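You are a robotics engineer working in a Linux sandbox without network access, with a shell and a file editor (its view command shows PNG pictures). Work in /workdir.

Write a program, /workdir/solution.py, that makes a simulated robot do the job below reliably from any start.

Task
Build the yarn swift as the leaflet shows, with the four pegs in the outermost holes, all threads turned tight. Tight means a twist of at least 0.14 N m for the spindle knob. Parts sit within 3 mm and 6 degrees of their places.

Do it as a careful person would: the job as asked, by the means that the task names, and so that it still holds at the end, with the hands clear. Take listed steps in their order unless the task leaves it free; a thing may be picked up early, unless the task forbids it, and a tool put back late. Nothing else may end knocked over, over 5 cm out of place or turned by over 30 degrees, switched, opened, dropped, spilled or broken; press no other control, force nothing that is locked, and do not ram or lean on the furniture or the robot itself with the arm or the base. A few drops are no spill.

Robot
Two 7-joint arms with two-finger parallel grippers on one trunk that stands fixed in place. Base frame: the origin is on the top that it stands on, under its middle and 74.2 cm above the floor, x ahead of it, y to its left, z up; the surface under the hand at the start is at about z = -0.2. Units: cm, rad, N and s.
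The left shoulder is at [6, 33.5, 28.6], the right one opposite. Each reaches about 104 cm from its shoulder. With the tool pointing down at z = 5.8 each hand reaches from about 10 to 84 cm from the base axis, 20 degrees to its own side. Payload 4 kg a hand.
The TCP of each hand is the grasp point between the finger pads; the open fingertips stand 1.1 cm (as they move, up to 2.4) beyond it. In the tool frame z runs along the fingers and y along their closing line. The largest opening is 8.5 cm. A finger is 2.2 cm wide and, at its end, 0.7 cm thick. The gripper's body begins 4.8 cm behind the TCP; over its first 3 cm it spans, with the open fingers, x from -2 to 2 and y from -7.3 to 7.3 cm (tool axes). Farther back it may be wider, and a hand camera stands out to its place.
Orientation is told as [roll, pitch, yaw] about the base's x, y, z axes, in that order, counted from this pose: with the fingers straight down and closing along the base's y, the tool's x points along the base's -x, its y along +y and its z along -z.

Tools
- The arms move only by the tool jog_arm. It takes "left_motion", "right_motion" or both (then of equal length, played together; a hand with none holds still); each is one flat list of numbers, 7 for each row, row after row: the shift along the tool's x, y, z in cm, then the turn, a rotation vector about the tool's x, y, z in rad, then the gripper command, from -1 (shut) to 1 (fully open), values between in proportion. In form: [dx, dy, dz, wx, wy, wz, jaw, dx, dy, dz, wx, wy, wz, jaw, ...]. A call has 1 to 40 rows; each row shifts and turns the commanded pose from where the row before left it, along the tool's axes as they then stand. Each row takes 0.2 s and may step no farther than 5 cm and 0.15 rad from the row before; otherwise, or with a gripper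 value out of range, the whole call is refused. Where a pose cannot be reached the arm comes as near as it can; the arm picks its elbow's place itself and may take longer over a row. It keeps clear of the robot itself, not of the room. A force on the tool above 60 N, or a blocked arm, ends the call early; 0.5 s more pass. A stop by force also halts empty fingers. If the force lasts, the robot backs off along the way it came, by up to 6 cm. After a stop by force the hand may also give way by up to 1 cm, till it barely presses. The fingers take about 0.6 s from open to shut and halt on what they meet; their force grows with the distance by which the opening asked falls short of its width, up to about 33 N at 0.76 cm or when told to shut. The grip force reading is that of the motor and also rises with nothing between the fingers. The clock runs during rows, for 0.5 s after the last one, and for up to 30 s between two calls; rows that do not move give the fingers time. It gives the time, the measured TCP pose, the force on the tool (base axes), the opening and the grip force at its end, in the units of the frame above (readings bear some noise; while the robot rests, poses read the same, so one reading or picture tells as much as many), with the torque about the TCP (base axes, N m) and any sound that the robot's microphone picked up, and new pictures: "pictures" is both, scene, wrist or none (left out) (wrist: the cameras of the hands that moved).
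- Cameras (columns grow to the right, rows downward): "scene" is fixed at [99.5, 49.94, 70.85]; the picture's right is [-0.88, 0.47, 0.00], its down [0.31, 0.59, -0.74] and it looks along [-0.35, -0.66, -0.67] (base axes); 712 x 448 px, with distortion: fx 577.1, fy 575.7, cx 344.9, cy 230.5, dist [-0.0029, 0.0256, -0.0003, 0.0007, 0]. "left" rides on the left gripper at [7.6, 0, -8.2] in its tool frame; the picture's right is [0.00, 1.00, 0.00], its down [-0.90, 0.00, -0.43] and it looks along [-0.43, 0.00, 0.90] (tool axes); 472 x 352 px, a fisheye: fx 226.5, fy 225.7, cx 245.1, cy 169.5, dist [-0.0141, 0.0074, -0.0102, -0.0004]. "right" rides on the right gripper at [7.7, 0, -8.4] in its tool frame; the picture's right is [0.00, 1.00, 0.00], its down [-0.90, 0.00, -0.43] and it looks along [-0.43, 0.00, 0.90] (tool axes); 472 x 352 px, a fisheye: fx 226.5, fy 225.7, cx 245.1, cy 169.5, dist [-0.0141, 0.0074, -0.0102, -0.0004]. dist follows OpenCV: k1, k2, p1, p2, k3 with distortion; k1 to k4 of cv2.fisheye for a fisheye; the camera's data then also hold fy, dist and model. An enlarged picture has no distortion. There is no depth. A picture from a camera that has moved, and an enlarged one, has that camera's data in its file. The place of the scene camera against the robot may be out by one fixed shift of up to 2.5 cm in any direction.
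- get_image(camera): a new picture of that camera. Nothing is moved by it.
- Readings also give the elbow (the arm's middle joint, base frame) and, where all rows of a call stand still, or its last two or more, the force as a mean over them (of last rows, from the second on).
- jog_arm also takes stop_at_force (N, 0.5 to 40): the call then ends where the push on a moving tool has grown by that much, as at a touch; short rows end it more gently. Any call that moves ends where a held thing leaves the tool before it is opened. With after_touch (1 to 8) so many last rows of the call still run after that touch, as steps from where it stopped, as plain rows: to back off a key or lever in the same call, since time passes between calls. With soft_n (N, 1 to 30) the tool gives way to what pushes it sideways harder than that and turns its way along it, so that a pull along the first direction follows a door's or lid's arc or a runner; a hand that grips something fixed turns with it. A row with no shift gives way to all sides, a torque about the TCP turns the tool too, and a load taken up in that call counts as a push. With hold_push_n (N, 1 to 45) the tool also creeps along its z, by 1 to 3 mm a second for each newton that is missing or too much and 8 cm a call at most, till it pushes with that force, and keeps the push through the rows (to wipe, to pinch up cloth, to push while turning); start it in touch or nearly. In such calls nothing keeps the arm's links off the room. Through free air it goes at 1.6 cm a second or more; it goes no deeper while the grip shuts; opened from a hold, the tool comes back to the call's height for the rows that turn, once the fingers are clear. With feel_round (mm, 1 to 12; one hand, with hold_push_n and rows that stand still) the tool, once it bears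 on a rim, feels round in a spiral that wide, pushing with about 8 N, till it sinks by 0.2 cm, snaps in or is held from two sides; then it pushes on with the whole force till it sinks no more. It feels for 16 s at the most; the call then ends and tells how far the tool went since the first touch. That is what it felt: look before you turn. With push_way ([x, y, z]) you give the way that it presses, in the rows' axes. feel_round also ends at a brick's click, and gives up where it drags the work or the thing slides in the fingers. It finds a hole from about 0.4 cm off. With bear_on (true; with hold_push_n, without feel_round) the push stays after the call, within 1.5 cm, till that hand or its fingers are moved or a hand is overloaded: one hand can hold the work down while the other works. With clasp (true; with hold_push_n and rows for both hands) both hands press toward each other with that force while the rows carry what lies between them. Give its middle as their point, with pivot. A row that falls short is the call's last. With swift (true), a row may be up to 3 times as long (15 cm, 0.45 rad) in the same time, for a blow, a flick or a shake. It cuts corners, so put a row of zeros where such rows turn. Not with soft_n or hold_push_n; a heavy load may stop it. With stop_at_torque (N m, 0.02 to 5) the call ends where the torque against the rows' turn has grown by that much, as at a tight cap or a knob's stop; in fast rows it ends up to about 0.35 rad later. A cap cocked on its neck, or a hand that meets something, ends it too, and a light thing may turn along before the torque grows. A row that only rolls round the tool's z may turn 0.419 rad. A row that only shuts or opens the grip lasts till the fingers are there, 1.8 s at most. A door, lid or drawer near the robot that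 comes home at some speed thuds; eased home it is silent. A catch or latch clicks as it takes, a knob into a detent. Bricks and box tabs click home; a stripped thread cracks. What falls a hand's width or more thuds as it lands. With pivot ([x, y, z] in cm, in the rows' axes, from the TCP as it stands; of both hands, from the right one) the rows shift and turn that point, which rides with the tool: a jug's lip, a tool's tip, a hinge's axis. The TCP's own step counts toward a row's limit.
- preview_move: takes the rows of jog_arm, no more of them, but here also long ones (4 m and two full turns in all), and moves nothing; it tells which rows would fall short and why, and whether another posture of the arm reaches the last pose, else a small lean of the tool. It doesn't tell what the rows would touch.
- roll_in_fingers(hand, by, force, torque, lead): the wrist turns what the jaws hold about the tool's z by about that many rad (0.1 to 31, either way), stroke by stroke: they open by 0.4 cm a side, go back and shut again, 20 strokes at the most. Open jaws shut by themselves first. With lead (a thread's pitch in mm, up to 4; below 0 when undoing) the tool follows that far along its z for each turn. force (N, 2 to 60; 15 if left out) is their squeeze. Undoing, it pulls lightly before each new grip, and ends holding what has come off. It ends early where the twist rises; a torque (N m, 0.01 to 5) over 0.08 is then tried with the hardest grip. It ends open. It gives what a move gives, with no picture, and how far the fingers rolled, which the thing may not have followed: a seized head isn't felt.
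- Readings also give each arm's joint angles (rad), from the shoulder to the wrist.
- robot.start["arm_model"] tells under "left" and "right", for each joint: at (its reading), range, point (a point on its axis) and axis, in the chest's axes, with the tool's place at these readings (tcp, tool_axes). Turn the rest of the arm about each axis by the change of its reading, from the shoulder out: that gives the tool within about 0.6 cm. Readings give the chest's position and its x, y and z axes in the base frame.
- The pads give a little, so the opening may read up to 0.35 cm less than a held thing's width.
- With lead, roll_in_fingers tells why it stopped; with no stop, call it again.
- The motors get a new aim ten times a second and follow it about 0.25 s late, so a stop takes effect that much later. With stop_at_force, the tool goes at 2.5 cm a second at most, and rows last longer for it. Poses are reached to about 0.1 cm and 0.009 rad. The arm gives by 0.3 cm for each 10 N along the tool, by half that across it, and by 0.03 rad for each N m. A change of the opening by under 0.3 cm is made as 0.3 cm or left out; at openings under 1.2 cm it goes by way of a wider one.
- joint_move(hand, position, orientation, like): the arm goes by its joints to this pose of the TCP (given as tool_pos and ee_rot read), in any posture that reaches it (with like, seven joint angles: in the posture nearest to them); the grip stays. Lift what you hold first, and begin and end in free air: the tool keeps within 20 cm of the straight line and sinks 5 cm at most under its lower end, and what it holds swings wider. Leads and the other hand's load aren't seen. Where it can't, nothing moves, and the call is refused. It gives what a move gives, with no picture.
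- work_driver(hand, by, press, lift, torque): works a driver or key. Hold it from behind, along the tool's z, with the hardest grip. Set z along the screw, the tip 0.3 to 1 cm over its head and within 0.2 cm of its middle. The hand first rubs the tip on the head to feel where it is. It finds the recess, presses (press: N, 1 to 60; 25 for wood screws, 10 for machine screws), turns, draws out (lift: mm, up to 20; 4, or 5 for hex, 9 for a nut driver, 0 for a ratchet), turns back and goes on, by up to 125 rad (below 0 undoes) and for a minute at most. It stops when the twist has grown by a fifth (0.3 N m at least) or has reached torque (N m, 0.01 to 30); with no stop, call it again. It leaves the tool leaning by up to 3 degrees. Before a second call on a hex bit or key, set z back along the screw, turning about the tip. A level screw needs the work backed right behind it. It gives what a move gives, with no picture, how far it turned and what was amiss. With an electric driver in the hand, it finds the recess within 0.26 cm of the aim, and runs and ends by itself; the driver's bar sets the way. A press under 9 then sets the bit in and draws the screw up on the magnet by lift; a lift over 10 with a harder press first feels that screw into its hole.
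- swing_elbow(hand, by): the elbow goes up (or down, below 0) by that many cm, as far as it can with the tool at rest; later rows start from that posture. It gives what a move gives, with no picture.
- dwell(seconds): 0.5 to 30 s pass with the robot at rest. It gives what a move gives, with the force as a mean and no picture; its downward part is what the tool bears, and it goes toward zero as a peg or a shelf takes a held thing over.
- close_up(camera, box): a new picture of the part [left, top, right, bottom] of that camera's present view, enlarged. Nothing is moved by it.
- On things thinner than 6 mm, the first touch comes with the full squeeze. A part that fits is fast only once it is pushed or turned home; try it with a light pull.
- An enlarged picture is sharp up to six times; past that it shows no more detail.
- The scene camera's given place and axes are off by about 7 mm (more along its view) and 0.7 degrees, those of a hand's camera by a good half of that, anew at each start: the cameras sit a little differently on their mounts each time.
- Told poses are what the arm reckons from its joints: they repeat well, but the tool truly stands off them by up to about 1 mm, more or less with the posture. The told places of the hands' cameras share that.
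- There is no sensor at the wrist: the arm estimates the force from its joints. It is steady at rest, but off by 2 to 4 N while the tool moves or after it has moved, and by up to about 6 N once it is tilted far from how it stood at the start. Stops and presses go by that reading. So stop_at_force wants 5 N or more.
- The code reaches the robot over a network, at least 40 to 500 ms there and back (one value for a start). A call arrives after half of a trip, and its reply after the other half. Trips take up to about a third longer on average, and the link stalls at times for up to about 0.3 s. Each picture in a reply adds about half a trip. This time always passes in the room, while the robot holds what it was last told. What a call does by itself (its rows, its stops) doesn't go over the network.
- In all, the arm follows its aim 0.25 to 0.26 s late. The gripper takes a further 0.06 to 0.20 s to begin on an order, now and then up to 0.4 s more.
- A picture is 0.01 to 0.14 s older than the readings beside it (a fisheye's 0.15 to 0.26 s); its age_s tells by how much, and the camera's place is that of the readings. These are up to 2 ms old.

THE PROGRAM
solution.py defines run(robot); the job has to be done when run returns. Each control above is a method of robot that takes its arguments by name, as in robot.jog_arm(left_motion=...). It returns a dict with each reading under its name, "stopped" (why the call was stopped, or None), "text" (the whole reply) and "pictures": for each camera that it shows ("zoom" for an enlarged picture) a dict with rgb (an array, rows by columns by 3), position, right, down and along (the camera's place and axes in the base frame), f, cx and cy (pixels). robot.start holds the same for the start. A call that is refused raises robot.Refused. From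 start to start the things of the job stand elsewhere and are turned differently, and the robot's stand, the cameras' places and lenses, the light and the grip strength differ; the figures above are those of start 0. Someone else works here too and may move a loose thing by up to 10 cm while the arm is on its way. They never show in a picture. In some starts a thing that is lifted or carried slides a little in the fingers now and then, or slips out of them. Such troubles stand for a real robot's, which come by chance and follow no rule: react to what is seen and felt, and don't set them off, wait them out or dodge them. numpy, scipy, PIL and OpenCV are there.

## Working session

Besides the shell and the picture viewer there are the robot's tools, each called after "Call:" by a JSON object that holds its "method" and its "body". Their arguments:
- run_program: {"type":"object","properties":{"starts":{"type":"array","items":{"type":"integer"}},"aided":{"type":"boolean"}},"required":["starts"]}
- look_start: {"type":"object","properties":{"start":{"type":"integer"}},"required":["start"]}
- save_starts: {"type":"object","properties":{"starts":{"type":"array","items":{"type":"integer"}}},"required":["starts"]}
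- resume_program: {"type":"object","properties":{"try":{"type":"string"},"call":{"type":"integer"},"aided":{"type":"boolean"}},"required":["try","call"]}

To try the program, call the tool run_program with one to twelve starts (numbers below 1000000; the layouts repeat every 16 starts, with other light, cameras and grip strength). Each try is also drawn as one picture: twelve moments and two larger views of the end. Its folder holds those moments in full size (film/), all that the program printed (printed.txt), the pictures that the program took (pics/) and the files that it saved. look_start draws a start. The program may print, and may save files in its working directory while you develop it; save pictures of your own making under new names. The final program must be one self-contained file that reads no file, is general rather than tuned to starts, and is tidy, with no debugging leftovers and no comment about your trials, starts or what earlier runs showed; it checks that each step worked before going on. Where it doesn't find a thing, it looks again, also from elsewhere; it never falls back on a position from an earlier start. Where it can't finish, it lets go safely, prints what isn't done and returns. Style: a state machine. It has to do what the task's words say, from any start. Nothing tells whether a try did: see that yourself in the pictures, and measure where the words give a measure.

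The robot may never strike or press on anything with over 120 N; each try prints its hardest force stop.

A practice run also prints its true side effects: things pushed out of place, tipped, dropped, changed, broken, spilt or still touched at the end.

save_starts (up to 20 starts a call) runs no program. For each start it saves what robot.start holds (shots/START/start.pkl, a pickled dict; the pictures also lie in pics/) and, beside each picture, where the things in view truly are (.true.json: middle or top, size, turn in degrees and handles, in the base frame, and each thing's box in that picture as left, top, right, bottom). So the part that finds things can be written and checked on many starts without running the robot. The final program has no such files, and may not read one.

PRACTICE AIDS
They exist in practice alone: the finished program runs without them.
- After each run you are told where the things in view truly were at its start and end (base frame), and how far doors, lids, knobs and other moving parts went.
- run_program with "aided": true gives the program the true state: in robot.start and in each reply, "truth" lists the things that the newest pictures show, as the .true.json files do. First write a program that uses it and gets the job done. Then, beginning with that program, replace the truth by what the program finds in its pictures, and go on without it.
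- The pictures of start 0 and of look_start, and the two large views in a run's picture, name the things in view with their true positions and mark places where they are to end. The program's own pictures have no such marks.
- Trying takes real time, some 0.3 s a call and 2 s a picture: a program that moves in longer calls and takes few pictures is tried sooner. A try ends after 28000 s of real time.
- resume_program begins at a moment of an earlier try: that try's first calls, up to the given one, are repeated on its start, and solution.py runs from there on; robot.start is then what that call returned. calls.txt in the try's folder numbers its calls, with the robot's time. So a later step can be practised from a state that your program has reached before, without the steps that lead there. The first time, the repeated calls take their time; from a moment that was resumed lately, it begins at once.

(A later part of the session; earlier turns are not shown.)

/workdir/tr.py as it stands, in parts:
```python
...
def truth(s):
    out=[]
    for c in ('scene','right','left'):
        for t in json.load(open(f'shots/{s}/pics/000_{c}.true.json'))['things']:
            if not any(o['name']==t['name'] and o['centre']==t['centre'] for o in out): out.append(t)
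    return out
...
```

```bash
cd /workdir && cat dev/common.py dev/t1.py dev/lib0.py dev/lib1.py dev/e3.py dev/e4.py dev/e5.py tr.py mont.py last.sh
```

```text
import glob,pickle,sys,time,json
import numpy as np
sys.path.insert(0,'/workdir')
np.set_printoptions(precision=3,suppress=True,linewidth=170)
for f in sorted(glob.glob('/workdir/src/*.py')):
    exec(compile(open(f).read(),f,'exec'),globals())
from mont import mont
from tr import truth
from PIL import Image
def rpose(r,h): return pose(r[h+'_tool_pos'],Rotation.from_euler('xyz',r[h+'_ee_rot']).as_matrix()@np.diag([-1.,1,-1]))
def u8(x): return np.clip(x,0,255).astype(np.uint8)
exec(open('/workdir/dev/common.py').read())
ims=[]
for s in range(16):
    d=pickle.load(open(f'shots/{s}/start.pkl','rb'))
    G=grid(pose((55,0,.5),(0,0,np.pi/2)),70,45,.4)
    acc=0;W=1e-6
    for h in('left','right'):
        v=View(d['pictures'][h],np.eye(4),rpose(d,h),8.5)
        im,ok=v.from_above(G); w=ok/norm(G-v.pose[:3,3])**8*1e14
        acc=acc+im*w[...,None];W=W+w
    ims.append(u8(acc/W[...,None]))
mont(ims,'v/a.png',4)
import numpy as np, pickle, time
from scipy.spatial.transform import Rotation as Rot
R0=np.diag([-1.,1,-1])
def rot(yaw=0,pitch=0,roll=0):
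    return Rot.from_euler('xyz',[roll,pitch,yaw]).as_matrix()@R0
class Bot:
    def __init__(s,robot):
        s.r=robot; s.last=robot.start if "left_tool_pos" in robot.start else robot.dwell(seconds=.5); s.jaw={'left':1,'right':1}; s.pics=[]
        for h in s.jaw:
            if s.last[h+'_finger_gap']<8 and s.last[h+'_grip_force']>8: s.jaw[h]=-1
        s.truth=robot.start.get('truth')
    def pose(s,h):
        return np.array(s.last[h+'_tool_pos']),Rot.from_euler('xyz',s.last[h+'_ee_rot']).as_matrix()@R0
    def show(s,h,tag=''):
        r=s.last
        extra=[l for l in r['text'].split('\n') if not l.startswith(('left','right','chest','time_s'))]
        print(tag,'t',r['time_s'],r[h+'_tool_pos'],r[h+'_ee_rot'],'F',r[h+'_force'],'M',r[h+'_moment'],'gap',r[h+'_finger_gap'],r[h+'_grip_force'],extra)
    def rows(s,h,p,R,step=4,turn=.14,hold=0):
        p0,Ra=s.pose(h)
        if R is None:R=Ra
        if p is None:p=p0
        p=np.array(p,float)
        w=Rot.from_matrix(Ra.T@R).as_rotvec()
        n=int(max(1,np.ceil(np.linalg.norm(p-p0)/step),np.ceil(np.linalg.norm(w)/turn)))
        n=min(n,40-hold)
        out=[];Rc=Ra
        for i in range(n):
            out+=list(Rc.T@(p-p0)/n)+list(w/n)+[s.jaw[h]]
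            Rc=Rc@Rot.from_rotvec(w/n).as_matrix()
        out+=[0,0,0,0,0,0,s.jaw[h]]*hold
        return [float(x) for x in out]
    def go(s,h,p=None,R=None,gap=None,step=4,turn=.14,hold=0,tag='go',**kw):
        if gap is not None: s.jaw[h]=float(np.clip(gap/8.5*2-1,-1,1))
        s.last=s.r.jog_arm(**{h+'_motion':s.rows(h,p,R,step,turn,hold)},**kw)
        s.show(h,tag+' '+str(None if p is None else np.round(p,2)))
        return s.last
    def rel(s,h,d,**kw):
        return s.go(h,s.pose(h)[0]+np.array(d,float),**kw)
    def pic(s,cam,box=None,tag=''):
        r=s.r.get_image(camera=cam) if box is None else s.r.close_up(camera=cam,box=box)
        p=dict(r['pictures'][cam if box is None else 'zoom'])
        p['cam']=cam;p['tag']=tag;p['box']=box;p['truth']=r.get('truth')
        if cam!='scene':p['pose']=s.pose(cam)
        if r.get('truth'): s.truth=r['truth']
        s.pics.append(p);p['text']=r['text'];p['keys']=list(r.keys())
        return p
    def thing(s,n,i=0):
        t=s.truth['things'] if isinstance(s.truth,dict) else s.truth
        return [x for x in t if x['name']==n][i]
    def save(s):
        pickle.dump(s.pics,open('pics.pkl','wb'))
class Bot2(Bot):
    def __init__(s,robot):
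        super().__init__(robot)
        s.cmd={h:s.pose(h) for h in s.jaw}
    def path(s,h,pts,gap=None,step=4,turn=.14,hold=0,tag='go',**kw):
        if gap is not None: s.jaw[h]=float(np.clip(gap/8.5*2-1,-1,1))
        p0,Ra=s.cmd[h]; out=[]
        for p,R in pts:
            if R is None:R=Ra
            if p is None:p=p0
            p=np.array(p,float)
            w=Rot.from_matrix(Ra.T@R).as_rotvec()
            n=int(max(1,np.ceil(np.linalg.norm(p-p0)/step-1e-6),np.ceil(np.linalg.norm(w)/turn)))
            Rc=Ra
            for i in range(n):
                out.append(list(Rc.T@(p-p0)/n)+list(w/n)+[s.jaw[h]])
                Rc=Rc@Rot.from_rotvec(w/n).as_matrix()
            p0,Ra=p,R
        out+=[[0,0,0,0,0,0,s.jaw[h]]]*hold
        for i in range(0,len(out),40):
            s.last=s.r.jog_arm(**{h+'_motion':[float(x) for r in out[i:i+40] for x in r]},**kw)
            if s.last['stopped']:break
        s.cmd[h]=(p0,Ra)
        pm,Rm=s.pose(h)
        s.show(h,f'{tag} err {np.round(pm-p0,2)} {np.round(Rot.from_matrix(Rm@Ra.T).as_rotvec()*1000)}')
        if s.last['stopped'] or 'hold_push_n' in kw or 'soft_n' in kw: s.cmd[h]=s.pose(h)
        return s.last
    def go(s,h,p=None,R=None,**kw): return s.path(h,[(p,R)],**kw)
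    def rel(s,h,d,**kw): return s.go(h,s.cmd[h][0]+np.array(d,float),**kw)
    def exact(s,h,p,R,tol=.03,n=4):
        p=np.array(p,float); q=p.copy(); Q=R
        for i in range(n):
            s.path(h,[(q+[.4,.4,2.2],Rot.from_rotvec([0,0,.02]).as_matrix()@Q),(q+[0,0,1.6],Q),(None,None),(q,Q)],step=.8,tag='exact')
            pm,Rm=s.pose(h); e=p-pm
            print('   miss',np.round(e,2),np.round(Rot.from_matrix(R@Rm.T).as_rotvec()*1000), s.last[h+'_joint angles'])
            if np.linalg.norm(e[:2])<tol: break
            q=q+e; Q=R@Rm.T@Q
    def zoom_at(s,cam,P,half=38,tag=''):
        c=dict(s.r.start['pictures'][cam]) if cam in s.r.start.get('pictures',{}) else None
        if cam=='scene':
            if c is None: c=s.pic('scene')
            d=np.array(P)-c['position']; u=c['cx']+c['f']*d@c['right']/(d@c['along']); v=c['cy']+c['f']*d@c['down']/(d@c['along']); W,H=712,448
        else:
            p,R=s.pose(cam); d=R.T@(np.array(P)-p)-[7.65,0,-8.3]
            x,y,z=d[1],d@[-.903,0,-.429],d@[-.429,0,.903]; r=np.hypot(x,y)+1e-9; th=np.arctan2(r,z)
            u=245+226*th*x/r; v=169.5+226*th*y/r; W,H=472,352
        u=np.clip(u,half,W-half);v=np.clip(v,half,H-half)
        return s.pic(cam,[int(u-half),int(v-half),int(u+half),int(v+half)],tag)
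    def tell(s,*names):
        for n in names:
            t=s.truth['things'] if isinstance(s.truth,dict) else s.truth
            for x in t:
                if x['name']==n: print('     ',n,x['centre'],x['yaw'],x['tilt'],x['foot_top_z'],{k:v for k,v in x.items() if k not in('name','centre','yaw','tilt','foot_top_z','size','box')})
def unit(a): return np.array([np.cos(a),np.sin(a),0])
def yawpath(p0,p1,y0,y1,t0,t1):
    n=int(max(2,abs(y1-y0)/.5+1))
    return [(np.array(p0)+(np.array(p1)-p0)*k/n,rot(y0+(y1-y0)*k/n,t0+(t1-t0)*k/n)) for k in range(1,n+1)]
Z=np.array([0,0,1.])
def at(p,z): return np.array([p[0],p[1],z],float)
def run(robot):
  b=Bot2(robot); h='right'
  try:
    T={n:b.thing(n) for n in ('cross foot','spacer bush','dark swift arm','pale swift arm','nylon collar','spindle knob','swift base')}
    b.rel('left',[-5,30,0])
    z0=T['swift base']['foot_top_z'][0]; top=T['swift base']['foot_top_z'][1]
    st={'y':0,'t':0}
    def travel(p,y,t,**kw):
        b.path(h,yawpath(b.cmd[h][0],p,st['y'],y,st['t'],t),**kw); st['y']=y; st['t']=t
    for name,dy,zb,off,tilt,zg in (('cross foot',90,0,4.3,.35,2.9),('spacer bush',0,1.9,0,0,3.1),('dark swift arm',45,4.5,4.3,.35,2.9),('pale swift arm',135,4.5,4.3,.35,2.9),('nylon collar',0,6.4,0,0,2.6),('spindle knob',0,7.35,0,0,2.8)):
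      for k in range(4):
        print('=====',name)
        t=T[name]; c=np.array(t['centre']); a=np.radians(t['yaw']%180) if off else np.pi/2
        y=a-np.pi
        g=c+off*unit(y)
        travel(at(g,16),y,tilt,gap=5.5)
        b.go(h,at(g,z0+6))
        b.go(h,at(g,z0+zg),step=1,stop_at_force=8)
        b.go(h,gap=0)
        b.zoom_at(h,at(c,t['foot_top_z'][1]),tag='gripped')
        hole=b.cmd[h][1].T@(at(c,t['foot_top_z'][1])-b.cmd[h][0])
        H=lambda:b.cmd[h][0]+b.cmd[h][1]@hole
        b.go(h,at(g,top+zg+2),step=1)
        if b.last['stopped']:
            b.pic(h); T[name]=b.thing(name); b.tell(name); continue
        t=T['swift base'];S,ba=np.array(t['centre']),np.radians(t['yaw'])
        y2={90:ba-1.5*np.pi,0:-np.pi/2,45:ba+np.pi/4-np.pi,135:ba+.75*np.pi-2*np.pi}[dy]
        g2=S+off*unit(y2)
        travel(at(g2,top+zg+1.5),y2,tilt,step=2,turn=.1)
        if b.last['stopped']:
            b.pic(h); T[name]=b.thing(name); b.tell(name); st['y']=b.last[h+'_ee_rot'][2]; continue
        b.pic(h,tag='over'); b.tell(name,'swift base')
        g2=g2+np.array(b.thing('swift base')['centre'])-b.thing(name)['centre']
        lo=top+zg-(0.95 if dy in(90,135) else 0)
        b.go(h,at(g2,lo+.3),step=.5)
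        b.zoom_at(h,H(),tag='above')
        b.go(h,at(g2,z0+zb+zg-.6),step=.3,stop_at_force=5)
        b.pic(h,tag='seated'); b.tell(name,'swift base')
        if name=='spindle knob': break
        b.go(h,gap=5.0)
        b.go(h,at(g2,16),step=2)
        b.pic(h,tag='after'); T['swift base']=b.thing('swift base'); b.tell(name,'swift base'); b.zoom_at(h,at(S,top),tag='tip')
        break
  finally:
    b.save()
def run(robot):
  b=Bot2(robot); h='right'
  try:
    N=('spindle knob','swift base','pale swift arm')
    J=lambda g:g/8.5*2-1
    def rows(r,tag,**kw):
        t=time.time()
        b.last=robot.jog_arm(right_motion=[float(x) for a in r for x in a],**kw); b.show(h,tag); print('    j',b.last[h+'_joint angles'],round(time.time()-t,1))
    for i in range(12):
        j=b.last[h+'_joint angles'][6]
        n=int((j+2.6)/.4)
        g=J(3.0)
        try:
            rows([[0,0,0,0,0,0,g]]*(i>0)+[[0,0,.008,0,0,.4,g]]*n,'turn',**({'stop_at_torque':.15} if i>5 else {}))
        except robot.Refused as e:
            print('refused',e)
            rows([[0,0,0,0,0,0,g]]*(i>0)+[[0,0,.008*n,0,0,0,g]]+[[0,0,0,0,0,.4,g]]*n,'turn',**({'stop_at_torque':.15} if i>5 else {}))
        stop=b.last['stopped']
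        b.truth=b.last['truth']; b.tell(*N)
        n=int((2.6-b.last[h+'_joint angles'][6])/.4+.1)
        rows([[0,0,0,0,0,0,J(4.6)]]+[[0,0,0,0,0,-.4,J(4.6)]]*n,'back')
        if b.thing('spindle knob')['foot_top_z'][0]<8.15: break
    for i in range(2):
        b.last=robot.roll_in_fingers(hand=h,by=(12,1)[i],force=15,torque=(0.2,.3)[i],lead=1.25); b.show(h,'roll')
        b.pic(h); b.tell(*N)
    b.zoom_at(h,[58,1.7,8.5])
  finally:
    b.save()
def run(robot):
  b=Bot2(robot); h='right'
  try:
    b.go(h,None,rot(-3.1),turn=.14)
    b.go(h,gap=5); b.rel(h,[0,0,8])
    b.path(h,yawpath(b.cmd[h][0],[60,-25,20],-3.1,-1,0,0))
    h='left'
    b.go(h,[58,22,22],rot(0)); b.pic(h)
    pegs=[b.thing('yarn peg',i) for i in range(4)]
    S=np.array(b.thing('swift base')['centre'])
    for k,(depth,ang) in enumerate(((3.3,45),(0.3,135))):
        t=pegs[k]; c=np.array(t['centre']); top=t['foot_top_z'][1]
        # find the hole
        H=S+17.3*unit(np.radians(ang))
        b.go(h,at(H,12)+[4,0,0],rot(0),gap=4)
        p=b.zoom_at(h,at(H,7.1),half=50,tag='hole')
        import cv2
        g=cv2.GaussianBlur(p['rgb'].astype(np.float32).sum(2),(0,0),2)
        b.go(h,at(c,top+4),gap=4.5)
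        b.zoom_at(h,at(c,top-2),half=60,tag='peg')
        b.go(h,at(c,top-depth),step=1,stop_at_force=8)
        b.go(h,gap=0)
        b.go(h,at(c,top-depth+2.5),step=.3,stop_at_force=25)
        b.go(h,at(c,top-depth+12),step=2)
        b.pic(h,tag='held'); b.zoom_at(h,b.cmd[h][0]-[0,0,8-depth],tag='held'); b.tell('yarn peg')
        b.zoom_at('scene',b.cmd[h][0]-[0,0,3],half=30)
        b.go(h,at(H,top-depth+12),step=2)
        b.go(h,at(H,7.1+10.6-depth+.4),step=2)
        b.zoom_at(h,at(H,7.1),tag='over');b.tell('yarn peg','pale swift arm')
        b.go(h,at(H,7.1+10.6-depth-2.2),step=.2,stop_at_force=5)
        b.zoom_at(h,at(H,7.1),tag='in');b.tell('yarn peg','pale swift arm','dark swift arm','swift base')
        b.go(h,gap=4.5); b.rel(h,[0,0,8]); b.pic(h);b.tell('yarn peg','pale swift arm','dark swift arm','swift base')
        b.go(h,at(S+17.3*unit(np.radians(135)),22)+[4,0,0])
  finally:
    b.save()
import json,sys
def truth(s):
    out=[]
    for c in ('scene','right','left'):
        for t in json.load(open(f'shots/{s}/pics/000_{c}.true.json'))['things']:
            if not any(o['name']==t['name'] and o['centre']==t['centre'] for o in out): out.append(t)
    return out
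if __name__=='__main__':
    names=['yarn swift project board','swift base','cross foot','spacer bush','dark swift arm','pale swift arm','nylon collar','spindle knob','yarn peg','yarn swift leaflet']
    for n in names:
        print(n)
        for s in range(16):
            for t in truth(s):
                if t['name']==n:
                    print('  ',s,*t['centre'],'|',*t['size'],'|',t['yaw'],t['tilt'],'|',*t['foot_top_z'])
                    break
import sys,pickle,numpy as np
from PIL import Image,ImageDraw
def mont(ims,out,cols=3,labels=None):
    w=max(i.shape[1] for i in ims);h=max(i.shape[0] for i in ims)
    rows=(len(ims)+cols-1)//cols
    M=Image.new('RGB',(w*min(cols,len(ims)),h*rows))
    d=ImageDraw.Draw(M)
    for k,i in enumerate(ims):
        M.paste(Image.fromarray(i),(w*(k%cols),h*(k//cols)))
        d.text((w*(k%cols)+3,h*(k//cols)+3),str(labels[k] if labels else k),fill=(255,255,0))
    M.save(out)
if __name__=='__main__':
    P=pickle.load(open(sys.argv[1]+'/pics.pkl','rb'))
    idx=[int(a) for a in sys.argv[3:]] or range(len(P))
    mont([P[i]['rgb'] for i in idx],'v/a.png',int(sys.argv[2]),[f"{i} {P[i]['tag']}" for i in idx])
d=$(ls -d runs/* | tail -${1:-1} | head -1); echo $d; sed -E 's/^go err \[[^]]*\] \[[^]]*\]//; s/ \[\]$//; s/; the commanded pose[^"]*//' $d/printed.txt | cut -c1-${2:-400}
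```

```bash
cd /workdir && python3 -c "
from tr import truth
for grp in ((9,25,41,57,73,89),(0,16),(1,17),(13,29),(7,23),(8,24),(12,28)):
  for n in ['yarn swift project board','swift base','cross foot','spacer bush','dark swift arm','pale swift arm','nylon collar','spindle knob']:
    print(n)
    for s in grp:
        for t in truth(s):
            if t['name']==n:
                print('  ',s,*t['centre'],'|',*t['size'],'|',t['yaw'],t['tilt'],'|',*t['foot_top_z']);break
"
```

```text
yarn swift project board
   9 49.3 -6.4 1.3 | 80.2 32.3 2.9 | 135.0 0 | -0.2 2.8
   25 49.3 -6.4 1.3 | 80.2 32.3 2.9 | 135.0 0 | -0.2 2.8
   41 49.3 -6.4 1.3 | 80.2 32.3 2.9 | 135.0 0 | -0.2 2.8
   57 49.3 -6.4 1.3 | 80.2 32.3 2.9 | 135.0 0 | -0.2 2.8
   73 49.3 -6.4 1.3 | 80.2 32.3 2.9 | 135.0 0 | -0.2 2.8
   89 49.3 -6.4 1.3 | 80.2 32.3 2.9 | 135.0 0 | -0.2 2.8
swift base
   9 38.9 4.0 5.3 | 25.4 3.5 9.0 | 135.0 0 | 0.8 9.8
   25 38.9 4.0 5.3 | 25.4 3.5 9.0 | 135.0 0 | 0.8 9.8
   41 38.9 4.0 5.3 | 25.4 3.5 9.0 | 135.0 0 | 0.8 9.8
   57 38.9 4.0 5.3 | 25.4 3.5 9.0 | 135.0 0 | 0.8 9.8
   73 38.9 4.0 5.3 | 25.4 3.5 9.0 | 135.0 0 | 0.8 9.8
   89 38.9 4.0 5.3 | 25.4 3.5 9.0 | 135.0 0 | 0.8 9.8
cross foot
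   9 80.2 -20.7 1.8 | 25.4 3.5 2.0 | -56.0 0 | 0.8 2.8
   25 80.2 -20.7 1.8 | 25.4 3.5 2.0 | -56.0 0 | 0.8 2.8
   41 80.2 -20.7 1.8 | 25.4 3.5 2.0 | -56.0 0 | 0.8 2.8
   57 80.2 -20.7 1.8 | 25.4 3.5 2.0 | -56.0 0 | 0.8 2.8
   73 80.2 -20.7 1.8 | 25.4 3.5 2.0 | -56.0 0 | 0.8 2.8
   89 80.2 -20.7 1.8 | 25.4 3.5 2.0 | -56.0 0 | 0.8 2.8
spacer bush
   9 65.9 -17.2 2.2 | 3.1 3.0 2.7 | 13.0 0 | 0.8 3.5
   25 65.9 -17.2 2.2 | 3.1 3.0 2.7 | 13.0 0 | 0.8 3.5
   41 65.9 -17.2 2.2 | 3.1 3.0 2.7 | 13.0 0 | 0.8 3.5
   57 65.9 -17.2 2.2 | 3.1 3.0 2.7 | 13.0 0 | 0.8 3.5
   73 65.9 -17.2 2.2 | 3.1 3.0 2.7 | 13.0 0 | 0.8 3.5
   89 65.9 -17.2 2.2 | 3.1 3.0 2.7 | 13.0 0 | 0.8 3.5
dark swift arm
   9 60.0 -23.3 1.8 | 39.1 3.5 2.0 | 135.0 0 | 0.8 2.8
   25 60.0 -23.3 1.8 | 39.1 3.5 2.0 | 135.0 0 | 0.8 2.8
   41 60.0 -23.3 1.8 | 39.1 3.5 2.0 | 135.0 0 | 0.8 2.8
   57 60.0 -23.3 1.8 | 39.1 3.5 2.0 | 135.0 0 | 0.8 2.8
   73 60.0 -23.3 1.8 | 39.1 3.5 2.0 | 135.0 0 | 0.8 2.8
   89 60.0 -23.3 1.8 | 39.1 3.5 2.0 | 135.0 0 | 0.8 2.8
pale swift arm
   9 54.9 -28.5 1.8 | 39.1 3.5 2.0 | 135.0 0 | 0.8 2.8
   25 54.9 -28.5 1.8 | 39.1 3.5 2.0 | 135.0 0 | 0.8 2.8
   41 54.9 -28.5 1.8 | 39.1 3.5 2.0 | 135.0 0 | 0.8 2.8
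   57 54.9 -28.5 1.8 | 39.1 3.5 2.0 | 135.0 0 | 0.8 2.8
   73 54.9 -28.5 1.8 | 39.1 3.5 2.0 | 135.0 0 | 0.8 2.8
   89 54.9 -28.5 1.8 | 39.1 3.5 2.0 | 135.0 0 | 0.8 2.8
nylon collar
   9 55.9 1.1 1.3 | 2.9 2.8 1.0 | -45.0 0 | 0.8 1.8
   25 55.9 1.1 1.3 | 2.9 2.8 1.0 | -45.0 0 | 0.8 1.8
   41 55.9 1.1 1.3 | 2.9 2.8 1.0 | -45.0 0 | 0.8 1.8
   57 55.9 1.1 1.3 | 2.9 2.8 1.0 | -45.0 0 | 0.8 1.8
   73 55.9 1.1 1.3 | 2.9 2.8 1.0 | -45.0 0 | 0.8 1.8
   89 55.9 1.1 1.3 | 2.9 2.8 1.0 | -45.0 0 | 0.8 1.8
spindle knob
   9 52.0 -7.6 1.9 | 3.3 3.3 2.2 | 18.0 0 | 0.8 3.0
   25 52.0 -7.6 1.9 | 3.3 3.3 2.2 | 18.0 0 | 0.8 3.0
   41 52.0 -7.6 1.9 | 3.3 3.3 2.2 | 18.0 0 | 0.8 3.0
   57 52.0 -7.6 1.9 | 3.3 3.3 2.2 | 18.0 0 | 0.8 3.0
   73 52.0 -7.6 1.9 | 3.3 3.3 2.2 | 18.0 0 | 0.8 3.0
   89 52.0 -7.6 1.9 | 3.3 3.3 2.2 | 18.0 0 | 0.8 3.0
yarn swift project board
   0 57.8 -12.2 1.2 | 80.1 32.2 2.9 | 93.0 0 | -0.2 2.7
   16 57.8 -12.2 1.2 | 80.1 32.2 2.9 | 93.0 0 | -0.2 2.7
swift base
   0 56.9 2.5 5.2 | 25.4 3.5 9.0 | 93.0 0 | 0.7 9.7
   16 56.9 2.5 5.2 | 25.4 3.5 9.0 | 93.0 0 | 0.7 9.7
cross foot
   0 76.2 -40.5 1.6 | 25.4 3.5 2.0 | 97.0 20 | -0.2 3.4
   16 76.2 -40.5 1.6 | 25.4 3.5 2.0 | 97.0 20 | -0.2 3.4
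spacer bush
   0 70.6 -10.2 2.1 | 3.1 3.0 2.7 | -25.0 0 | 0.7 3.5
   16 70.6 -10.2 2.1 | 3.1 3.0 2.7 | -25.0 0 | 0.7 3.5
dark swift arm
   0 51.5 -20.7 1.7 | 39.1 3.5 2.0 | 90.0 0 | 0.7 2.7
   16 51.5 -20.7 1.7 | 39.1 3.5 2.0 | 90.0 0 | 0.7 2.7
pale swift arm
   0 44.9 -25.6 1.7 | 39.1 3.5 2.0 | 94.0 0 | 0.7 2.7
   16 44.9 -25.6 1.7 | 39.1 3.5 2.0 | 94.0 0 | 0.7 2.7
nylon collar
   0 68.0 -24.9 1.2 | 2.9 2.8 1.0 | -100.0 0 | 0.7 1.7
   16 68.0 -24.9 1.2 | 2.9 2.8 1.0 | -100.0 0 | 0.7 1.7
spindle knob
   0 60.9 -38.3 1.8 | 3.3 3.3 2.1 | -6.0 0 | 0.7 2.9
   16 60.9 -38.3 1.8 | 3.3 3.3 2.1 | -6.0 0 | 0.7 2.9
yarn swift project board
   1 56.4 -1.7 0.7 | 77.3 31.1 2.8 | 86.0 0 | -0.7 2.1
   17 56.4 -1.7 0.7 | 77.3 31.1 2.8 | 86.0 0 | -0.7 2.1
swift base
   1 57.4 12.4 4.5 | 24.5 3.4 8.7 | 86.0 0 | 0.2 8.9
   17 57.4 12.4 4.5 | 24.5 3.4 8.7 | 86.0 0 | 0.2 8.9
cross foot
   1 69.9 -28.3 1.2 | 24.5 3.4 1.9 | 78.0 0 | 0.2 2.1
   17 69.9 -28.3 1.2 | 24.5 3.4 1.9 | 78.0 0 | 0.2 2.1
spacer bush
   1 56.2 -13.5 1.5 | 3.0 2.9 2.6 | -63.0 0 | 0.2 2.9
   17 56.2 -13.5 1.5 | 3.0 2.9 2.6 | -63.0 0 | 0.2 2.9
dark swift arm
   1 50.8 -20.2 1.2 | 37.7 3.4 1.9 | 86.0 0 | 0.2 2.1
   17 50.8 -20.2 1.2 | 37.7 3.4 1.9 | 86.0 0 | 0.2 2.1
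pale swift arm
   1 43.7 -19.7 1.2 | 37.7 3.4 1.9 | 86.0 0 | 0.2 2.1
   17 43.7 -19.7 1.2 | 37.7 3.4 1.9 | 86.0 0 | 0.2 2.1
nylon collar
   1 56.9 -6.3 0.7 | 2.8 2.7 0.9 | -49.0 0 | 0.2 1.2
   17 56.9 -6.3 0.7 | 2.8 2.7 0.9 | -49.0 0 | 0.2 1.2
spindle knob
   1 72.1 -11.0 1.0 | 3.2 3.2 2.1 | 67.0 30 | -1.0 2.9
   17 72.1 -11.0 1.0 | 3.2 3.2 2.1 | 67.0 30 | -1.0 2.9
yarn swift project board
   13 57.5 2.0 0.9 | 76.3 30.7 2.8 | 88.0 0 | -0.5 2.3
   29 57.5 2.0 0.9 | 76.3 30.7 2.8 | 88.0 0 | -0.5 2.3
swift base
   13 58.0 15.9 4.7 | 24.2 3.4 8.5 | 88.0 0 | 0.5 9.0
   29 58.0 15.9 4.7 | 24.2 3.4 8.5 | 88.0 0 | 0.5 9.0
cross foot
   13 66.9 -27.3 1.4 | 24.2 3.4 1.9 | 81.0 0 | 0.5 2.3
   29 66.9 -27.3 1.4 | 24.2 3.4 1.9 | 81.0 0 | 0.5 2.3
spacer bush
   13 75.4 -10.2 1.0 | 3.0 2.8 2.6 | -83.0 90 | -0.9 2.8
   29 75.4 -10.2 1.0 | 3.0 2.8 2.6 | -83.0 90 | -0.9 2.8
dark swift arm
   13 52.6 -16.5 1.4 | 37.2 3.4 1.9 | 88.0 0 | 0.5 2.3
   29 52.6 -16.5 1.4 | 37.2 3.4 1.9 | 88.0 0 | 0.5 2.3
pale swift arm
   13 45.6 -16.2 1.4 | 37.2 3.4 1.9 | 88.0 0 | 0.5 2.3
   29 45.6 -16.2 1.4 | 37.2 3.4 1.9 | 88.0 0 | 0.5 2.3
nylon collar
   13 62.1 0.4 0.9 | 2.8 2.7 0.9 | 119.0 0 | 0.5 1.4
   29 62.1 0.4 0.9 | 2.8 2.7 0.9 | 119.0 0 | 0.5 1.4
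spindle knob
   13 59.9 -15.4 1.5 | 3.2 3.2 2.0 | -94.0 0 | 0.5 2.5
   29 59.9 -15.4 1.5 | 3.2 3.2 2.0 | -94.0 0 | 0.5 2.5
yarn swift project board
   7 56.8 -7.5 1.1 | 76.5 30.8 2.8 | 95.0 0 | -0.3 2.5
   23 56.8 -7.5 1.1 | 76.5 30.8 2.8 | 95.0 0 | -0.3 2.5
swift base
   7 55.7 6.4 4.9 | 24.3 3.4 8.6 | 95.0 0 | 0.6 9.2
   23 55.7 6.4 4.9 | 24.3 3.4 8.6 | 95.0 0 | 0.6 9.2
cross foot
   7 75.1 -31.2 1.4 | 24.3 3.4 1.9 | -94.0 13 | -0.3 3.1
   23 75.1 -31.2 1.4 | 24.3 3.4 1.9 | -94.0 13 | -0.3 3.1
spacer bush
   7 63.3 -13.3 2.0 | 3.0 2.8 2.6 | 15.0 0 | 0.6 3.3
   23 63.3 -13.3 2.0 | 3.0 2.8 2.6 | 15.0 0 | 0.6 3.3
dark swift arm
   7 54.2 -26.5 1.6 | 37.3 3.4 1.9 | 95.0 0 | 0.6 2.5
   23 54.2 -26.5 1.6 | 37.3 3.4 1.9 | 95.0 0 | 0.6 2.5
pale swift arm
   7 48.4 -32.0 1.6 | 37.3 3.4 1.9 | 91.0 0 | 0.6 2.5
   23 48.4 -32.0 1.6 | 37.3 3.4 1.9 | 91.0 0 | 0.6 2.5
nylon collar
   7 65.9 -29.4 1.1 | 2.8 2.7 0.9 | 144.0 0 | 0.6 1.6
   23 65.9 -29.4 1.1 | 2.8 2.7 0.9 | 144.0 0 | 0.6 1.6
spindle knob
   7 62.3 -8.2 1.7 | 3.2 3.2 2.1 | 2.0 0 | 0.6 2.7
   23 62.3 -8.2 1.7 | 3.2 3.2 2.1 | 2.0 0 | 0.6 2.7
yarn swift project board
   8 60.1 1.7 0.5 | 76.4 30.7 2.8 | 90.0 0 | -0.9 1.9
   24 60.1 1.7 0.5 | 76.4 30.7 2.8 | 90.0 0 | -0.9 1.9
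swift base
   8 60.1 15.7 4.4 | 24.2 3.4 8.6 | 90.0 0 | 0.1 8.6
   24 60.1 15.7 4.4 | 24.2 3.4 8.6 | 90.0 0 | 0.1 8.6
cross foot
   8 76.6 -3.9 0.6 | 24.2 3.4 1.9 | -89.0 20 | -0.9 2.1
   24 76.6 -3.9 0.6 | 24.2 3.4 1.9 | -89.0 20 | -0.9 2.1
spacer bush
   8 64.7 -0.4 1.4 | 3.0 2.8 2.6 | -126.0 0 | 0.1 2.7
   24 64.7 -0.4 1.4 | 3.0 2.8 2.6 | -126.0 0 | 0.1 2.7
dark swift arm
   8 54.3 -22.2 1.0 | 37.3 3.4 1.9 | 91.0 0 | 0.1 1.9
   24 54.3 -22.2 1.0 | 37.3 3.4 1.9 | 91.0 0 | 0.1 1.9
pale swift arm
   8 47.0 -10.8 1.0 | 37.3 3.4 1.9 | -94.0 0 | 0.1 1.9
   24 47.0 -10.8 1.0 | 37.3 3.4 1.9 | -94.0 0 | 0.1 1.9
nylon collar
   8 62.7 -31.5 0.5 | 2.8 2.7 0.9 | 172.0 0 | 0.1 1.0
   24 62.7 -31.5 0.5 | 2.8 2.7 0.9 | 172.0 0 | 0.1 1.0
spindle knob
   8 68.1 -11.0 1.1 | 3.2 3.2 2.0 | 73.0 0 | 0.1 2.1
   24 68.1 -11.0 1.1 | 3.2 3.2 2.0 | 73.0 0 | 0.1 2.1
yarn swift project board
   12 56.0 10.2 0.9 | 76.9 31.0 2.8 | 91.0 0 | -0.5 2.3
   28 56.0 10.2 0.9 | 76.9 31.0 2.8 | 91.0 0 | -0.5 2.3
swift base
   12 55.8 24.3 4.8 | 24.4 3.4 8.6 | 91.0 0 | 0.5 9.1
   28 55.8 24.3 4.8 | 24.4 3.4 8.6 | 91.0 0 | 0.5 9.1
cross foot
   12 72.8 -4.4 1.0 | 24.4 3.4 1.9 | 91.0 21 | -0.5 2.5
   28 72.8 -4.4 1.0 | 24.4 3.4 1.9 | 91.0 21 | -0.5 2.5
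spacer bush
   12 70.8 11.7 1.8 | 3.0 2.9 2.6 | 38.0 0 | 0.5 3.1
   28 70.8 11.7 1.8 | 3.0 2.9 2.6 | 38.0 0 | 0.5 3.1
dark swift arm
   12 65.3 2.8 1.4 | 37.5 3.4 1.9 | 93.0 0 | 0.5 2.3
   28 65.3 2.8 1.4 | 37.5 3.4 1.9 | 93.0 0 | 0.5 2.3
pale swift arm
   12 45.0 -1.9 1.4 | 37.5 3.4 1.9 | 85.0 0 | 0.5 2.3
   28 45.0 -1.9 1.4 | 37.5 3.4 1.9 | 85.0 0 | 0.5 2.3
nylon collar
   12 59.9 -8.4 0.9 | 2.8 2.7 0.9 | 32.0 0 | 0.5 1.4
   28 59.9 -8.4 0.9 | 2.8 2.7 0.9 | 32.0 0 | 0.5 1.4
spindle knob
   12 53.0 -18.4 1.5 | 3.2 3.2 2.1 | -148.0 0 | 0.5 2.5
   28 53.0 -18.4 1.5 | 3.2 3.2 2.1 | -148.0 0 | 0.5 2.5
```

View /workdir/start0/pics/000_scene.png

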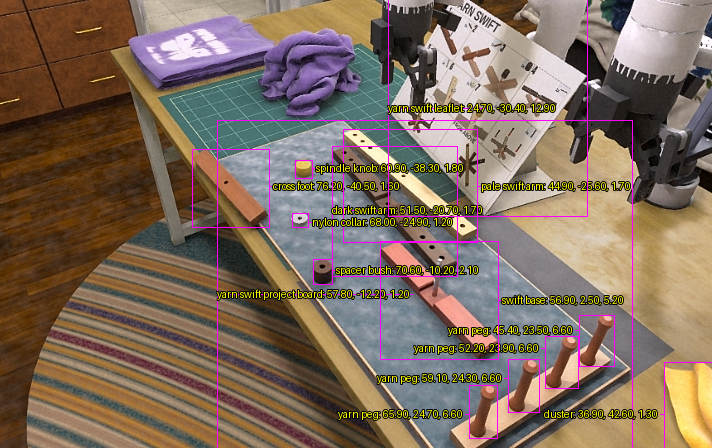

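```bash
cd /workdir && df -h . | tail -1; python3 -c "
from tr import truth
import numpy as np
for s in range(16):
    T=truth(s); b=[t for t in T if 'board' in t['name'] and 'swift' in t['name']][0]
    a=np.radians(b['yaw']); R=np.array([[np.cos(a),np.sin(a)],[-np.sin(a),np.cos(a)]])
    o=[]
    for t in T:
        if any(k in t['name'] for k in ('project board','swift base','foot','bush','swift arm','collar','knob','peg')): continue
        p=R@(np.array(t['centre'][:2])-b['centre'][:2])
        o.append(f\"{t['name'][-14:]}({p[0]:.0f},{p[1]:.0f} {t['size'][0]:.0f}x{t['size'][1]:.0f} y{t['yaw']-b['yaw']:.0f} h{t['foot_top_z'][1]:.0f})\")
    print(s,*o)
"; python3 -c "
import pickle
d=pickle.load(open('shots/0/start.pkl','rb')); print(d.keys()); print(d['arm_model']['right']); print({k:v for k,v in d['pictures']['right'].items() if k!='rgb'})"; grep -v '^ *j ' runs/010_start14/printed.txt | cut -c1-230 | tail -42
```

```text
/dev/vda        252G  1.7G   80G   3% /
dict_keys(['stopped', 'text', 'time_s', 'left_tool_pos', 'left_ee_rot', 'left_force', 'left_moment', 'left_finger_gap', 'left_grip_force', 'left_joint angles', 'left_elbow', 'right_tool_pos', 'right_ee_rot', 'right_force', 'right_moment', 'right_finger_gap', 'right_grip_force', 'right_joint angles', 'right_elbow', 'chest position', 'chest axes', 'pictures', 'arm_model'])
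{'at': [-0.27122, 0.52447, -0.83078, 1.52856, 0.39776, 1.26624, 2.52706], 'range': [[-3.05433, 3.05433], [-2.19911, 2.19911], [-3.05433, 3.05433], [0.03491, 2.53073], [-3.05433, 3.05433], [-2.04204, 2.04204], [-3.05433, 3.05433]], 'point': [[6.0, -33.0, -12.83], [5.86, -33.52, 0.0], [15.83, -36.95, 18.21], [25.71, -39.25, 36.66], [41.68, -27.29, 30.63], [49.93, -21.46, 27.44], [49.91, -21.45, 10.7]], 'axis': [[0.0, 0.0, 1.0], [0.2679, 0.9635, 0.0], [-0.4824, 0.1341, -0.8656], [-0.4352, 0.8209, 0.3697], [-0.7799, -0.5489, 0.3008], [-0.5755, 0.8178, 0.0004], [0.0009, 0.0002, 1.0]], 'slides': [False, False, False, False, False, False, False], 'tcp': [49.9, -21.45, -3.51], 'tool_axes': [[-1.0, 0.0013, 0.0009], [0.0013, 1.0, -0.0002], [-0.0009, -0.0002, -1.0]]}
{'position': array([ 42.24, -21.44,  33.52]), 'right': array([ 0.0022,  1.    , -0.0016]), 'down': array([ 0.9039, -0.0013,  0.4278]), 'along': array([ 0.4278, -0.0023, -0.9039]), 'f': 226.5, 'cx': 245.1, 'cy': 169.5, 'fy': 225.7, 'dist': array([-0.0141,  0.0074, -0.0102, -0.0004]), 'model': 'fisheye', 'age_s': 0.189}
go err [-0.03  0.05  0.1 ] [ -1.  -7. 342.] t 389.5 [57.97, 1.73, 11.2] [0.0, -0.007, 0.042] F [-0.1, 1.9, 0.2] M [-0.28, 0.11, 0.06] gap 4.76 0.1 []
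roll t 407.0 [58.05, 1.62, 11.04] [0.003, 0.011, -3.103] F [-0.1, 1.1, 2.7] M [-0.18, -0.08, 0.12] gap 0.0 27.4 ['fingers rolled: 0.0', 'strokes: 0', 'stopped: the grip shut on nothing']
      spindle knob [60.7, 1.6, 9.3] 17.0 0 [8.2, 10.3] {}
      swift base [60.7, 1.6, 5.0] 88.0 0 [0.7, 9.4] {}
      pale swift arm [60.8, 1.6, 6.1] 40.0 0 [5.2, 7.1] {}
      nylon collar [60.8, 1.6, 7.6] -67.0 0 [7.1, 8.0] {}
roll t 409.9 [58.05, 1.62, 11.05] [0.003, 0.011, -3.103] F [-0.1, 0.9, 2.6] M [-0.15, -0.1, 0.12] gap 0.0 27.2 ['fingers rolled: 0.0', 'strokes: 0', 'stopped: the jaws are shut, and hold nothing']
      spindle knob [60.7, 1.6, 9.3] 17.0 0 [8.2, 10.3] {}
      swift base [60.7, 1.6, 5.0] 88.0 0 [0.7, 9.4] {}
      pale swift arm [60.8, 1.6, 6.1] 40.0 0 [5.2, 7.1] {}
      nylon collar [60.8, 1.6, 7.6] -67.0 0 [7.1, 8.0] {}
roll t 412.8 [58.05, 1.62, 11.05] [0.003, 0.011, -3.103] F [-0.2, 1.1, 2.5] M [-0.18, -0.11, 0.11] gap 0.0 27.2 ['fingers rolled: 0.0', 'strokes: 0', 'stopped: the jaws are shut, and hold nothing']
      spindle knob [60.7, 1.6, 9.3] 17.0 0 [8.2, 10.3] {}
      swift base [60.7, 1.6, 5.0] 88.0 0 [0.7, 9.4] {}
      pale swift arm [60.8, 1.6, 6.1] 40.0 0 [5.2, 7.1] {}
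      nylon collar [60.8, 1.6, 7.6] -67.0 0 [7.1, 8.0] {}Traceback (most recent call last):
  File "<string>", line 11, in <module>
    o.append(f"{t['name'][-14:]}({p[0]:.0f},{p[1]:.0f} {t['size'][0]:.0f}x{t['size'][1]:.0f} y{t['yaw']-b['yaw']:.0f} h{t['foot_top_z'][1]:.0f})")
                                                        ~^^^^^^^^
KeyError: 'size'
```

```bash
cd /workdir && python3 -c "
from tr import truth
import numpy as np
for s in range(16):
    T=truth(s); b=[t for t in T if 'board' in t['name'] and 'swift' in t['name']][0]
    a=np.radians(b['yaw']); R=np.array([[np.cos(a),np.sin(a)],[-np.sin(a),np.cos(a)]])
    o=[]
    for t in T:
        if any(k in t['name'] for k in ('project board','swift base','foot','bush','swift arm','collar','knob','peg')) or 'size' not in t: continue
        p=R@(np.array(t['centre'][:2])-b['centre'][:2])
        if t['foot_top_z'][1]>3: o.append(f\"{t['name'][-8:]}({p[0]:.0f},{p[1]:.0f} {t['size'][0]:.0f}x{t['size'][1]:.0f} y{t['yaw']-b['yaw']:.0f} h{t['foot_top_z'][1]:.0f})\")
    print(s,*o)
"; grep -E '^(turn|roll|back)|knob|base' runs/011_start14/printed.txt runs/009_start14/printed.txt -h| sed -E 's/; the commanded pose[^"]*//' | cut -c1-200 | head -60
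```

```text
0  leaflet(-16,34 42x19 y-8 h26)
1  leaflet(-5,33 43x20 y4 h26)
2  leaflet(-12,35 41x19 y-8 h25)
3  leaflet(-14,33 44x20 y-7 h27)
4  leaflet(-9,38 39x18 y-1 h24)
5  leaflet(-12,36 42x19 y-11 h26)
6  leaflet(-5,34 39x18 y6 h24)
7  leaflet(-12,31 43x20 y-2 h27)
8  leaflet(-19,33 43x20 y9 h26)
9  leaflet(-14,33 40x18 y-5 h25)
10  leaflet(-21,29 39x18 y5 h24)
11  leaflet(-17,32 42x19 y8 h26)
12  leaflet(-9,34 40x18 y-18 h25)
13  leaflet(-7,35 43x20 y13 h27)
14  leaflet(-19,30 44x20 y3 h27)
15  leaflet(-5,38 43x20 y4 h26)
turn t 178.3 [58.07, 1.71, 11.78] [0.0, -0.002, 1.511] F [-0.8, -1.6, 1.3] M [-0.07, 0.22, 0.07] gap 3.09 19.3 []
      spindle knob [58.0, 1.8, 10.1] -138.0 0 [9.0, 11.1] {}
      swift base [58.0, 1.8, 5.0] 88.0 0 [0.7, 9.4] {}
back t 182.8 [58.14, 1.67, 11.79] [0.002, 0.001, -0.77] F [0.1, 0.3, 0.2] M [-0.13, 0.03, 0.22] gap 4.56 0.1 []
turn t 187.3 [58.12, 1.86, 11.73] [-0.002, -0.004, 1.91] F [0.4, 1.8, 1.3] M [-0.09, 0.1, 0.12] gap 3.2 17.4 []
      spindle knob [58.1, 1.8, 10.0] 15.0 0 [8.9, 11.0] {}
      swift base [58.0, 1.8, 5.0] 88.0 0 [0.7, 9.4] {}
back t 191.3 [58.12, 1.69, 11.67] [-0.002, -0.002, -0.77] F [-0.1, 0.9, 0.6] M [-0.29, 0.29, 0.17] gap 4.62 0.1 []
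turn t 195.8 [58.1, 1.75, 11.64] [-0.003, 0.002, 1.909] F [-1.4, 0.5, 3.5] M [-0.37, -0.26, 0.22] gap 3.2 17.0 []
      spindle knob [58.0, 1.8, 9.9] 169.0 0 [8.9, 10.9] {}
      swift base [58.0, 1.8, 5.0] 88.0 0 [0.7, 9.4] {}
back t 200.5 [58.14, 1.73, 11.65] [0.001, -0.004, -0.368] F [0.3, 1.2, 0.5] M [-0.08, 0.15, 0.04] gap 4.69 0.0 []
turn t 205.5 [58.11, 1.72, 11.55] [-0.001, -0.002, 1.909] F [1.1, -1.8, 3.3] M [0.26, 0.2, 0.17] gap 3.09 19.1 []
      spindle knob [58.0, 1.8, 9.8] -56.0 0 [8.8, 10.9] {}
      swift base [58.0, 1.8, 5.0] 88.0 0 [0.7, 9.4] {}
back t 210.3 [58.17, 1.69, 11.53] [0.001, -0.002, -0.372] F [-0.2, 2.0, -0.2] M [-0.25, -0.09, -0.06] gap 4.69 0.1 []
turn t 215.4 [58.09, 1.84, 11.44] [-0.003, 0.002, 1.909] F [-1.1, 0.5, 3.2] M [-0.09, 0.01, -0.03] gap 3.2 17.5 []
      spindle knob [58.0, 1.8, 9.8] 75.0 0 [8.7, 10.8] {}
      swift base [58.0, 1.8, 5.0] 88.0 0 [0.7, 9.4] {}
back t 220.0 [58.13, 1.75, 11.42] [0.002, -0.002, -0.368] F [-1.3, 1.2, -0.2] M [-0.09, -0.27, 0.04] gap 4.62 0.0 []
turn t 224.8 [58.1, 1.78, 11.31] [-0.004, 0.002, 1.911] F [0.4, -0.3, 2.5] M [-0.06, 0.25, 0.34] gap 3.16 17.1 []
      spindle knob [58.0, 1.8, 9.7] -154.0 0 [8.6, 10.7] {}
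      swift base [58.0, 1.8, 5.0] 88.0 0 [0.7, 9.4] {}
back t 229.8 [58.13, 1.72, 11.29] [0.0, -0.002, -0.374] F [-1.9, 0.0, -0.4] M [-0.01, -0.31, 0.21] gap 4.62 0.1 []
turn t 234.6 [58.09, 1.8, 11.25] [-0.002, -0.002, 1.909] F [0.4, -0.6, 1.5] M [0.03, 0.04, -0.09] gap 3.13 20.1 []
      spindle knob [58.0, 1.8, 9.6] -24.0 0 [8.6, 10.7] {}
      swift base [58.0, 1.8, 5.0] 88.0 0 [0.7, 9.4] {}
back t 239.3 [58.12, 1.75, 11.25] [0.002, -0.002, -0.368] F [-0.3, -0.8, 0.4] M [0.05, 0.03, 0.15] gap 4.56 0.0 []
turn t 244.2 [58.1, 1.78, 11.14] [-0.002, -0.002, 1.909] F [0.4, 1.2, 4.5] M [-0.27, 0.3, 0.27] gap 3.2 17.6 []
      spindle knob [58.0, 1.8, 9.5] 106.0 0 [8.5, 10.6] {}
      swift base [58.0, 1.8, 5.0] 88.0 0 [0.7, 9.4] {}
back t 248.4 [58.12, 1.69, 11.09] [0.002, -0.003, -0.768] F [0.2, 2.1, 2.3] M [-0.32, 0.04, 0.02] gap 4.62 0.1 []
turn t 250.2 [58.09, 1.75, 11.09] [0.0, 0.002, -1.035] F [0.0, 0.3, 0.8] M [-0.08, -0.18, 0.04] gap 3.2 17.4 ['stopped in row 3 (right hand): the torque grew by the amount asked
      spindle knob [58.0, 1.8, 9.5] 91.0 0 [8.5, 10.6] {}
      swift base [58.0, 1.8, 5.0] 89.0 0 [0.7, 9.4] {}
back t 252.8 [58.13, 1.73, 11.1] [0.002, 0.0, 0.166] F [-0.3, 0.7, -0.3] M [-0.03, -0.16, 0.14] gap 4.62 0.1 []
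turn t 258.0 [58.11, 1.76, 11.04] [-0.003, 0.002, 2.044] F [-0.9, 1.9, 2.7] M [0.0, -0.13, -0.09] gap 3.16 17.1 []
      spindle knob [58.1, 1.7, 9.4] -162.0 0 [8.4, 10.5] {}
      swift base [58.1, 1.7, 5.0] 88.0 0 [0.7, 9.4] {}
back t 262.5 [58.11, 1.67, 10.97] [0.002, 0.0, -0.632] F [0.4, 0.5, 0.5] M [-0.06, 0.05, 0.01] gap 4.59 0.0 []
turn t 264.3 [58.13, 1.7, 11.03] [0.0, 0.005, -1.019] F [-0.8, -0.2, 2.0] M [0.18, -0.08, -0.02] gap 3.2 16.8 ['stopped in row 3 (right hand): the torque grew by the amount asked
      spindle knob [58.0, 1.7, 9.4] 176.0 0 [8.4, 10.5] {}
      swift base [58.0, 1.7, 5.0] 89.0 0 [0.7, 9.4] {}
back t 267.1 [58.13, 1.69, 10.98] [0.005, 0.003, 0.187] F [0.4, -0.6, 1.1] M [0.27, 0.14, -0.01] gap 4.62 0.1 []
turn t 268.9 [58.08, 1.73, 10.93] [0.002, 0.011, -0.183] F [0.0, 0.4, -0.4] M [-0.11, 0.42, -0.05] gap 3.09 19.6 ['stopped in row 3 (right hand): the torque grew by the amount asked
      spindle knob [58.1, 1.8, 9.4] 154.0 0 [8.4, 10.5] {}
      swift base [58.1, 1.8, 5.0] 89.0 0 [0.7, 9.4] {}
back t 270.6 [58.1, 1.68, 10.88] [0.005, 0.003, 0.221] F [0.3, -0.6, 0.2] M [0.01, 0.1, 0.23] gap 4.69 0.1 []
roll t 315.6 [58.11, 1.73, 10.86] [-0.007, 0.0, -2.995] F [0.5, 0.1, 1.1] M [-0.15, 0.09, 0.03] gap 4.79 0.0 ['fingers rolled: 8.901', 'strokes: 5', 'stopped: the twist at the wrist rose to the torque
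      spindle knob [58.0, 1.8, 9.3] -33.0 0 [8.2, 10.3] {}
      swift base [58.0, 1.8, 5.0] 63.0 0 [0.7, 9.4] {}
roll t 323.5 [58.14, 1.71, 10.86] [-0.007, -0.007, 2.292] F [0.2, 0.7, 1.1] M [-0.1, -0.02, 0.32] gap 4.76 0.1 ['fingers rolled: 0.995', 'strokes: 1']
      spindle knob [58.0, 1.8, 9.3] -90.0 0 [8.2, 10.3] {}
      swift base [58.0, 1.8, 5.0] 7.0 0 [0.7, 9.4] {}
roll t 197.7 [58.04, 1.72, 11.78] [-0.001, 0.0, 1.555] F [-0.6, 1.1, 0.1] M [-0.34, 0.12, 0.01] gap 4.76 0.1 ['fingers rolled: 6.301', 'strokes: 3']
      spindle knob [57.9, 1.7, 10.0] 41.0 0 [8.9, 11.0] {}
      swift base [57.9, 1.7, 5.0] 90.0 0 [0.7, 9.4] {}
roll t 259.1 [58.0, 1.64, 11.6] [0.003, 0.0, 0.676] F [-1.7, 1.6, 1.7] M [-0.18, -0.25, 0.1] gap 4.76 0.1 ['fingers rolled: 13.439', 'strokes: 5']
      spindle knob [57.9, 1.7, 9.7] -7.0 0 [8.7, 10.8] {}
      swift base [57.9, 1.7, 5.0] 88.0 0 [0.7, 9.4] {}
```

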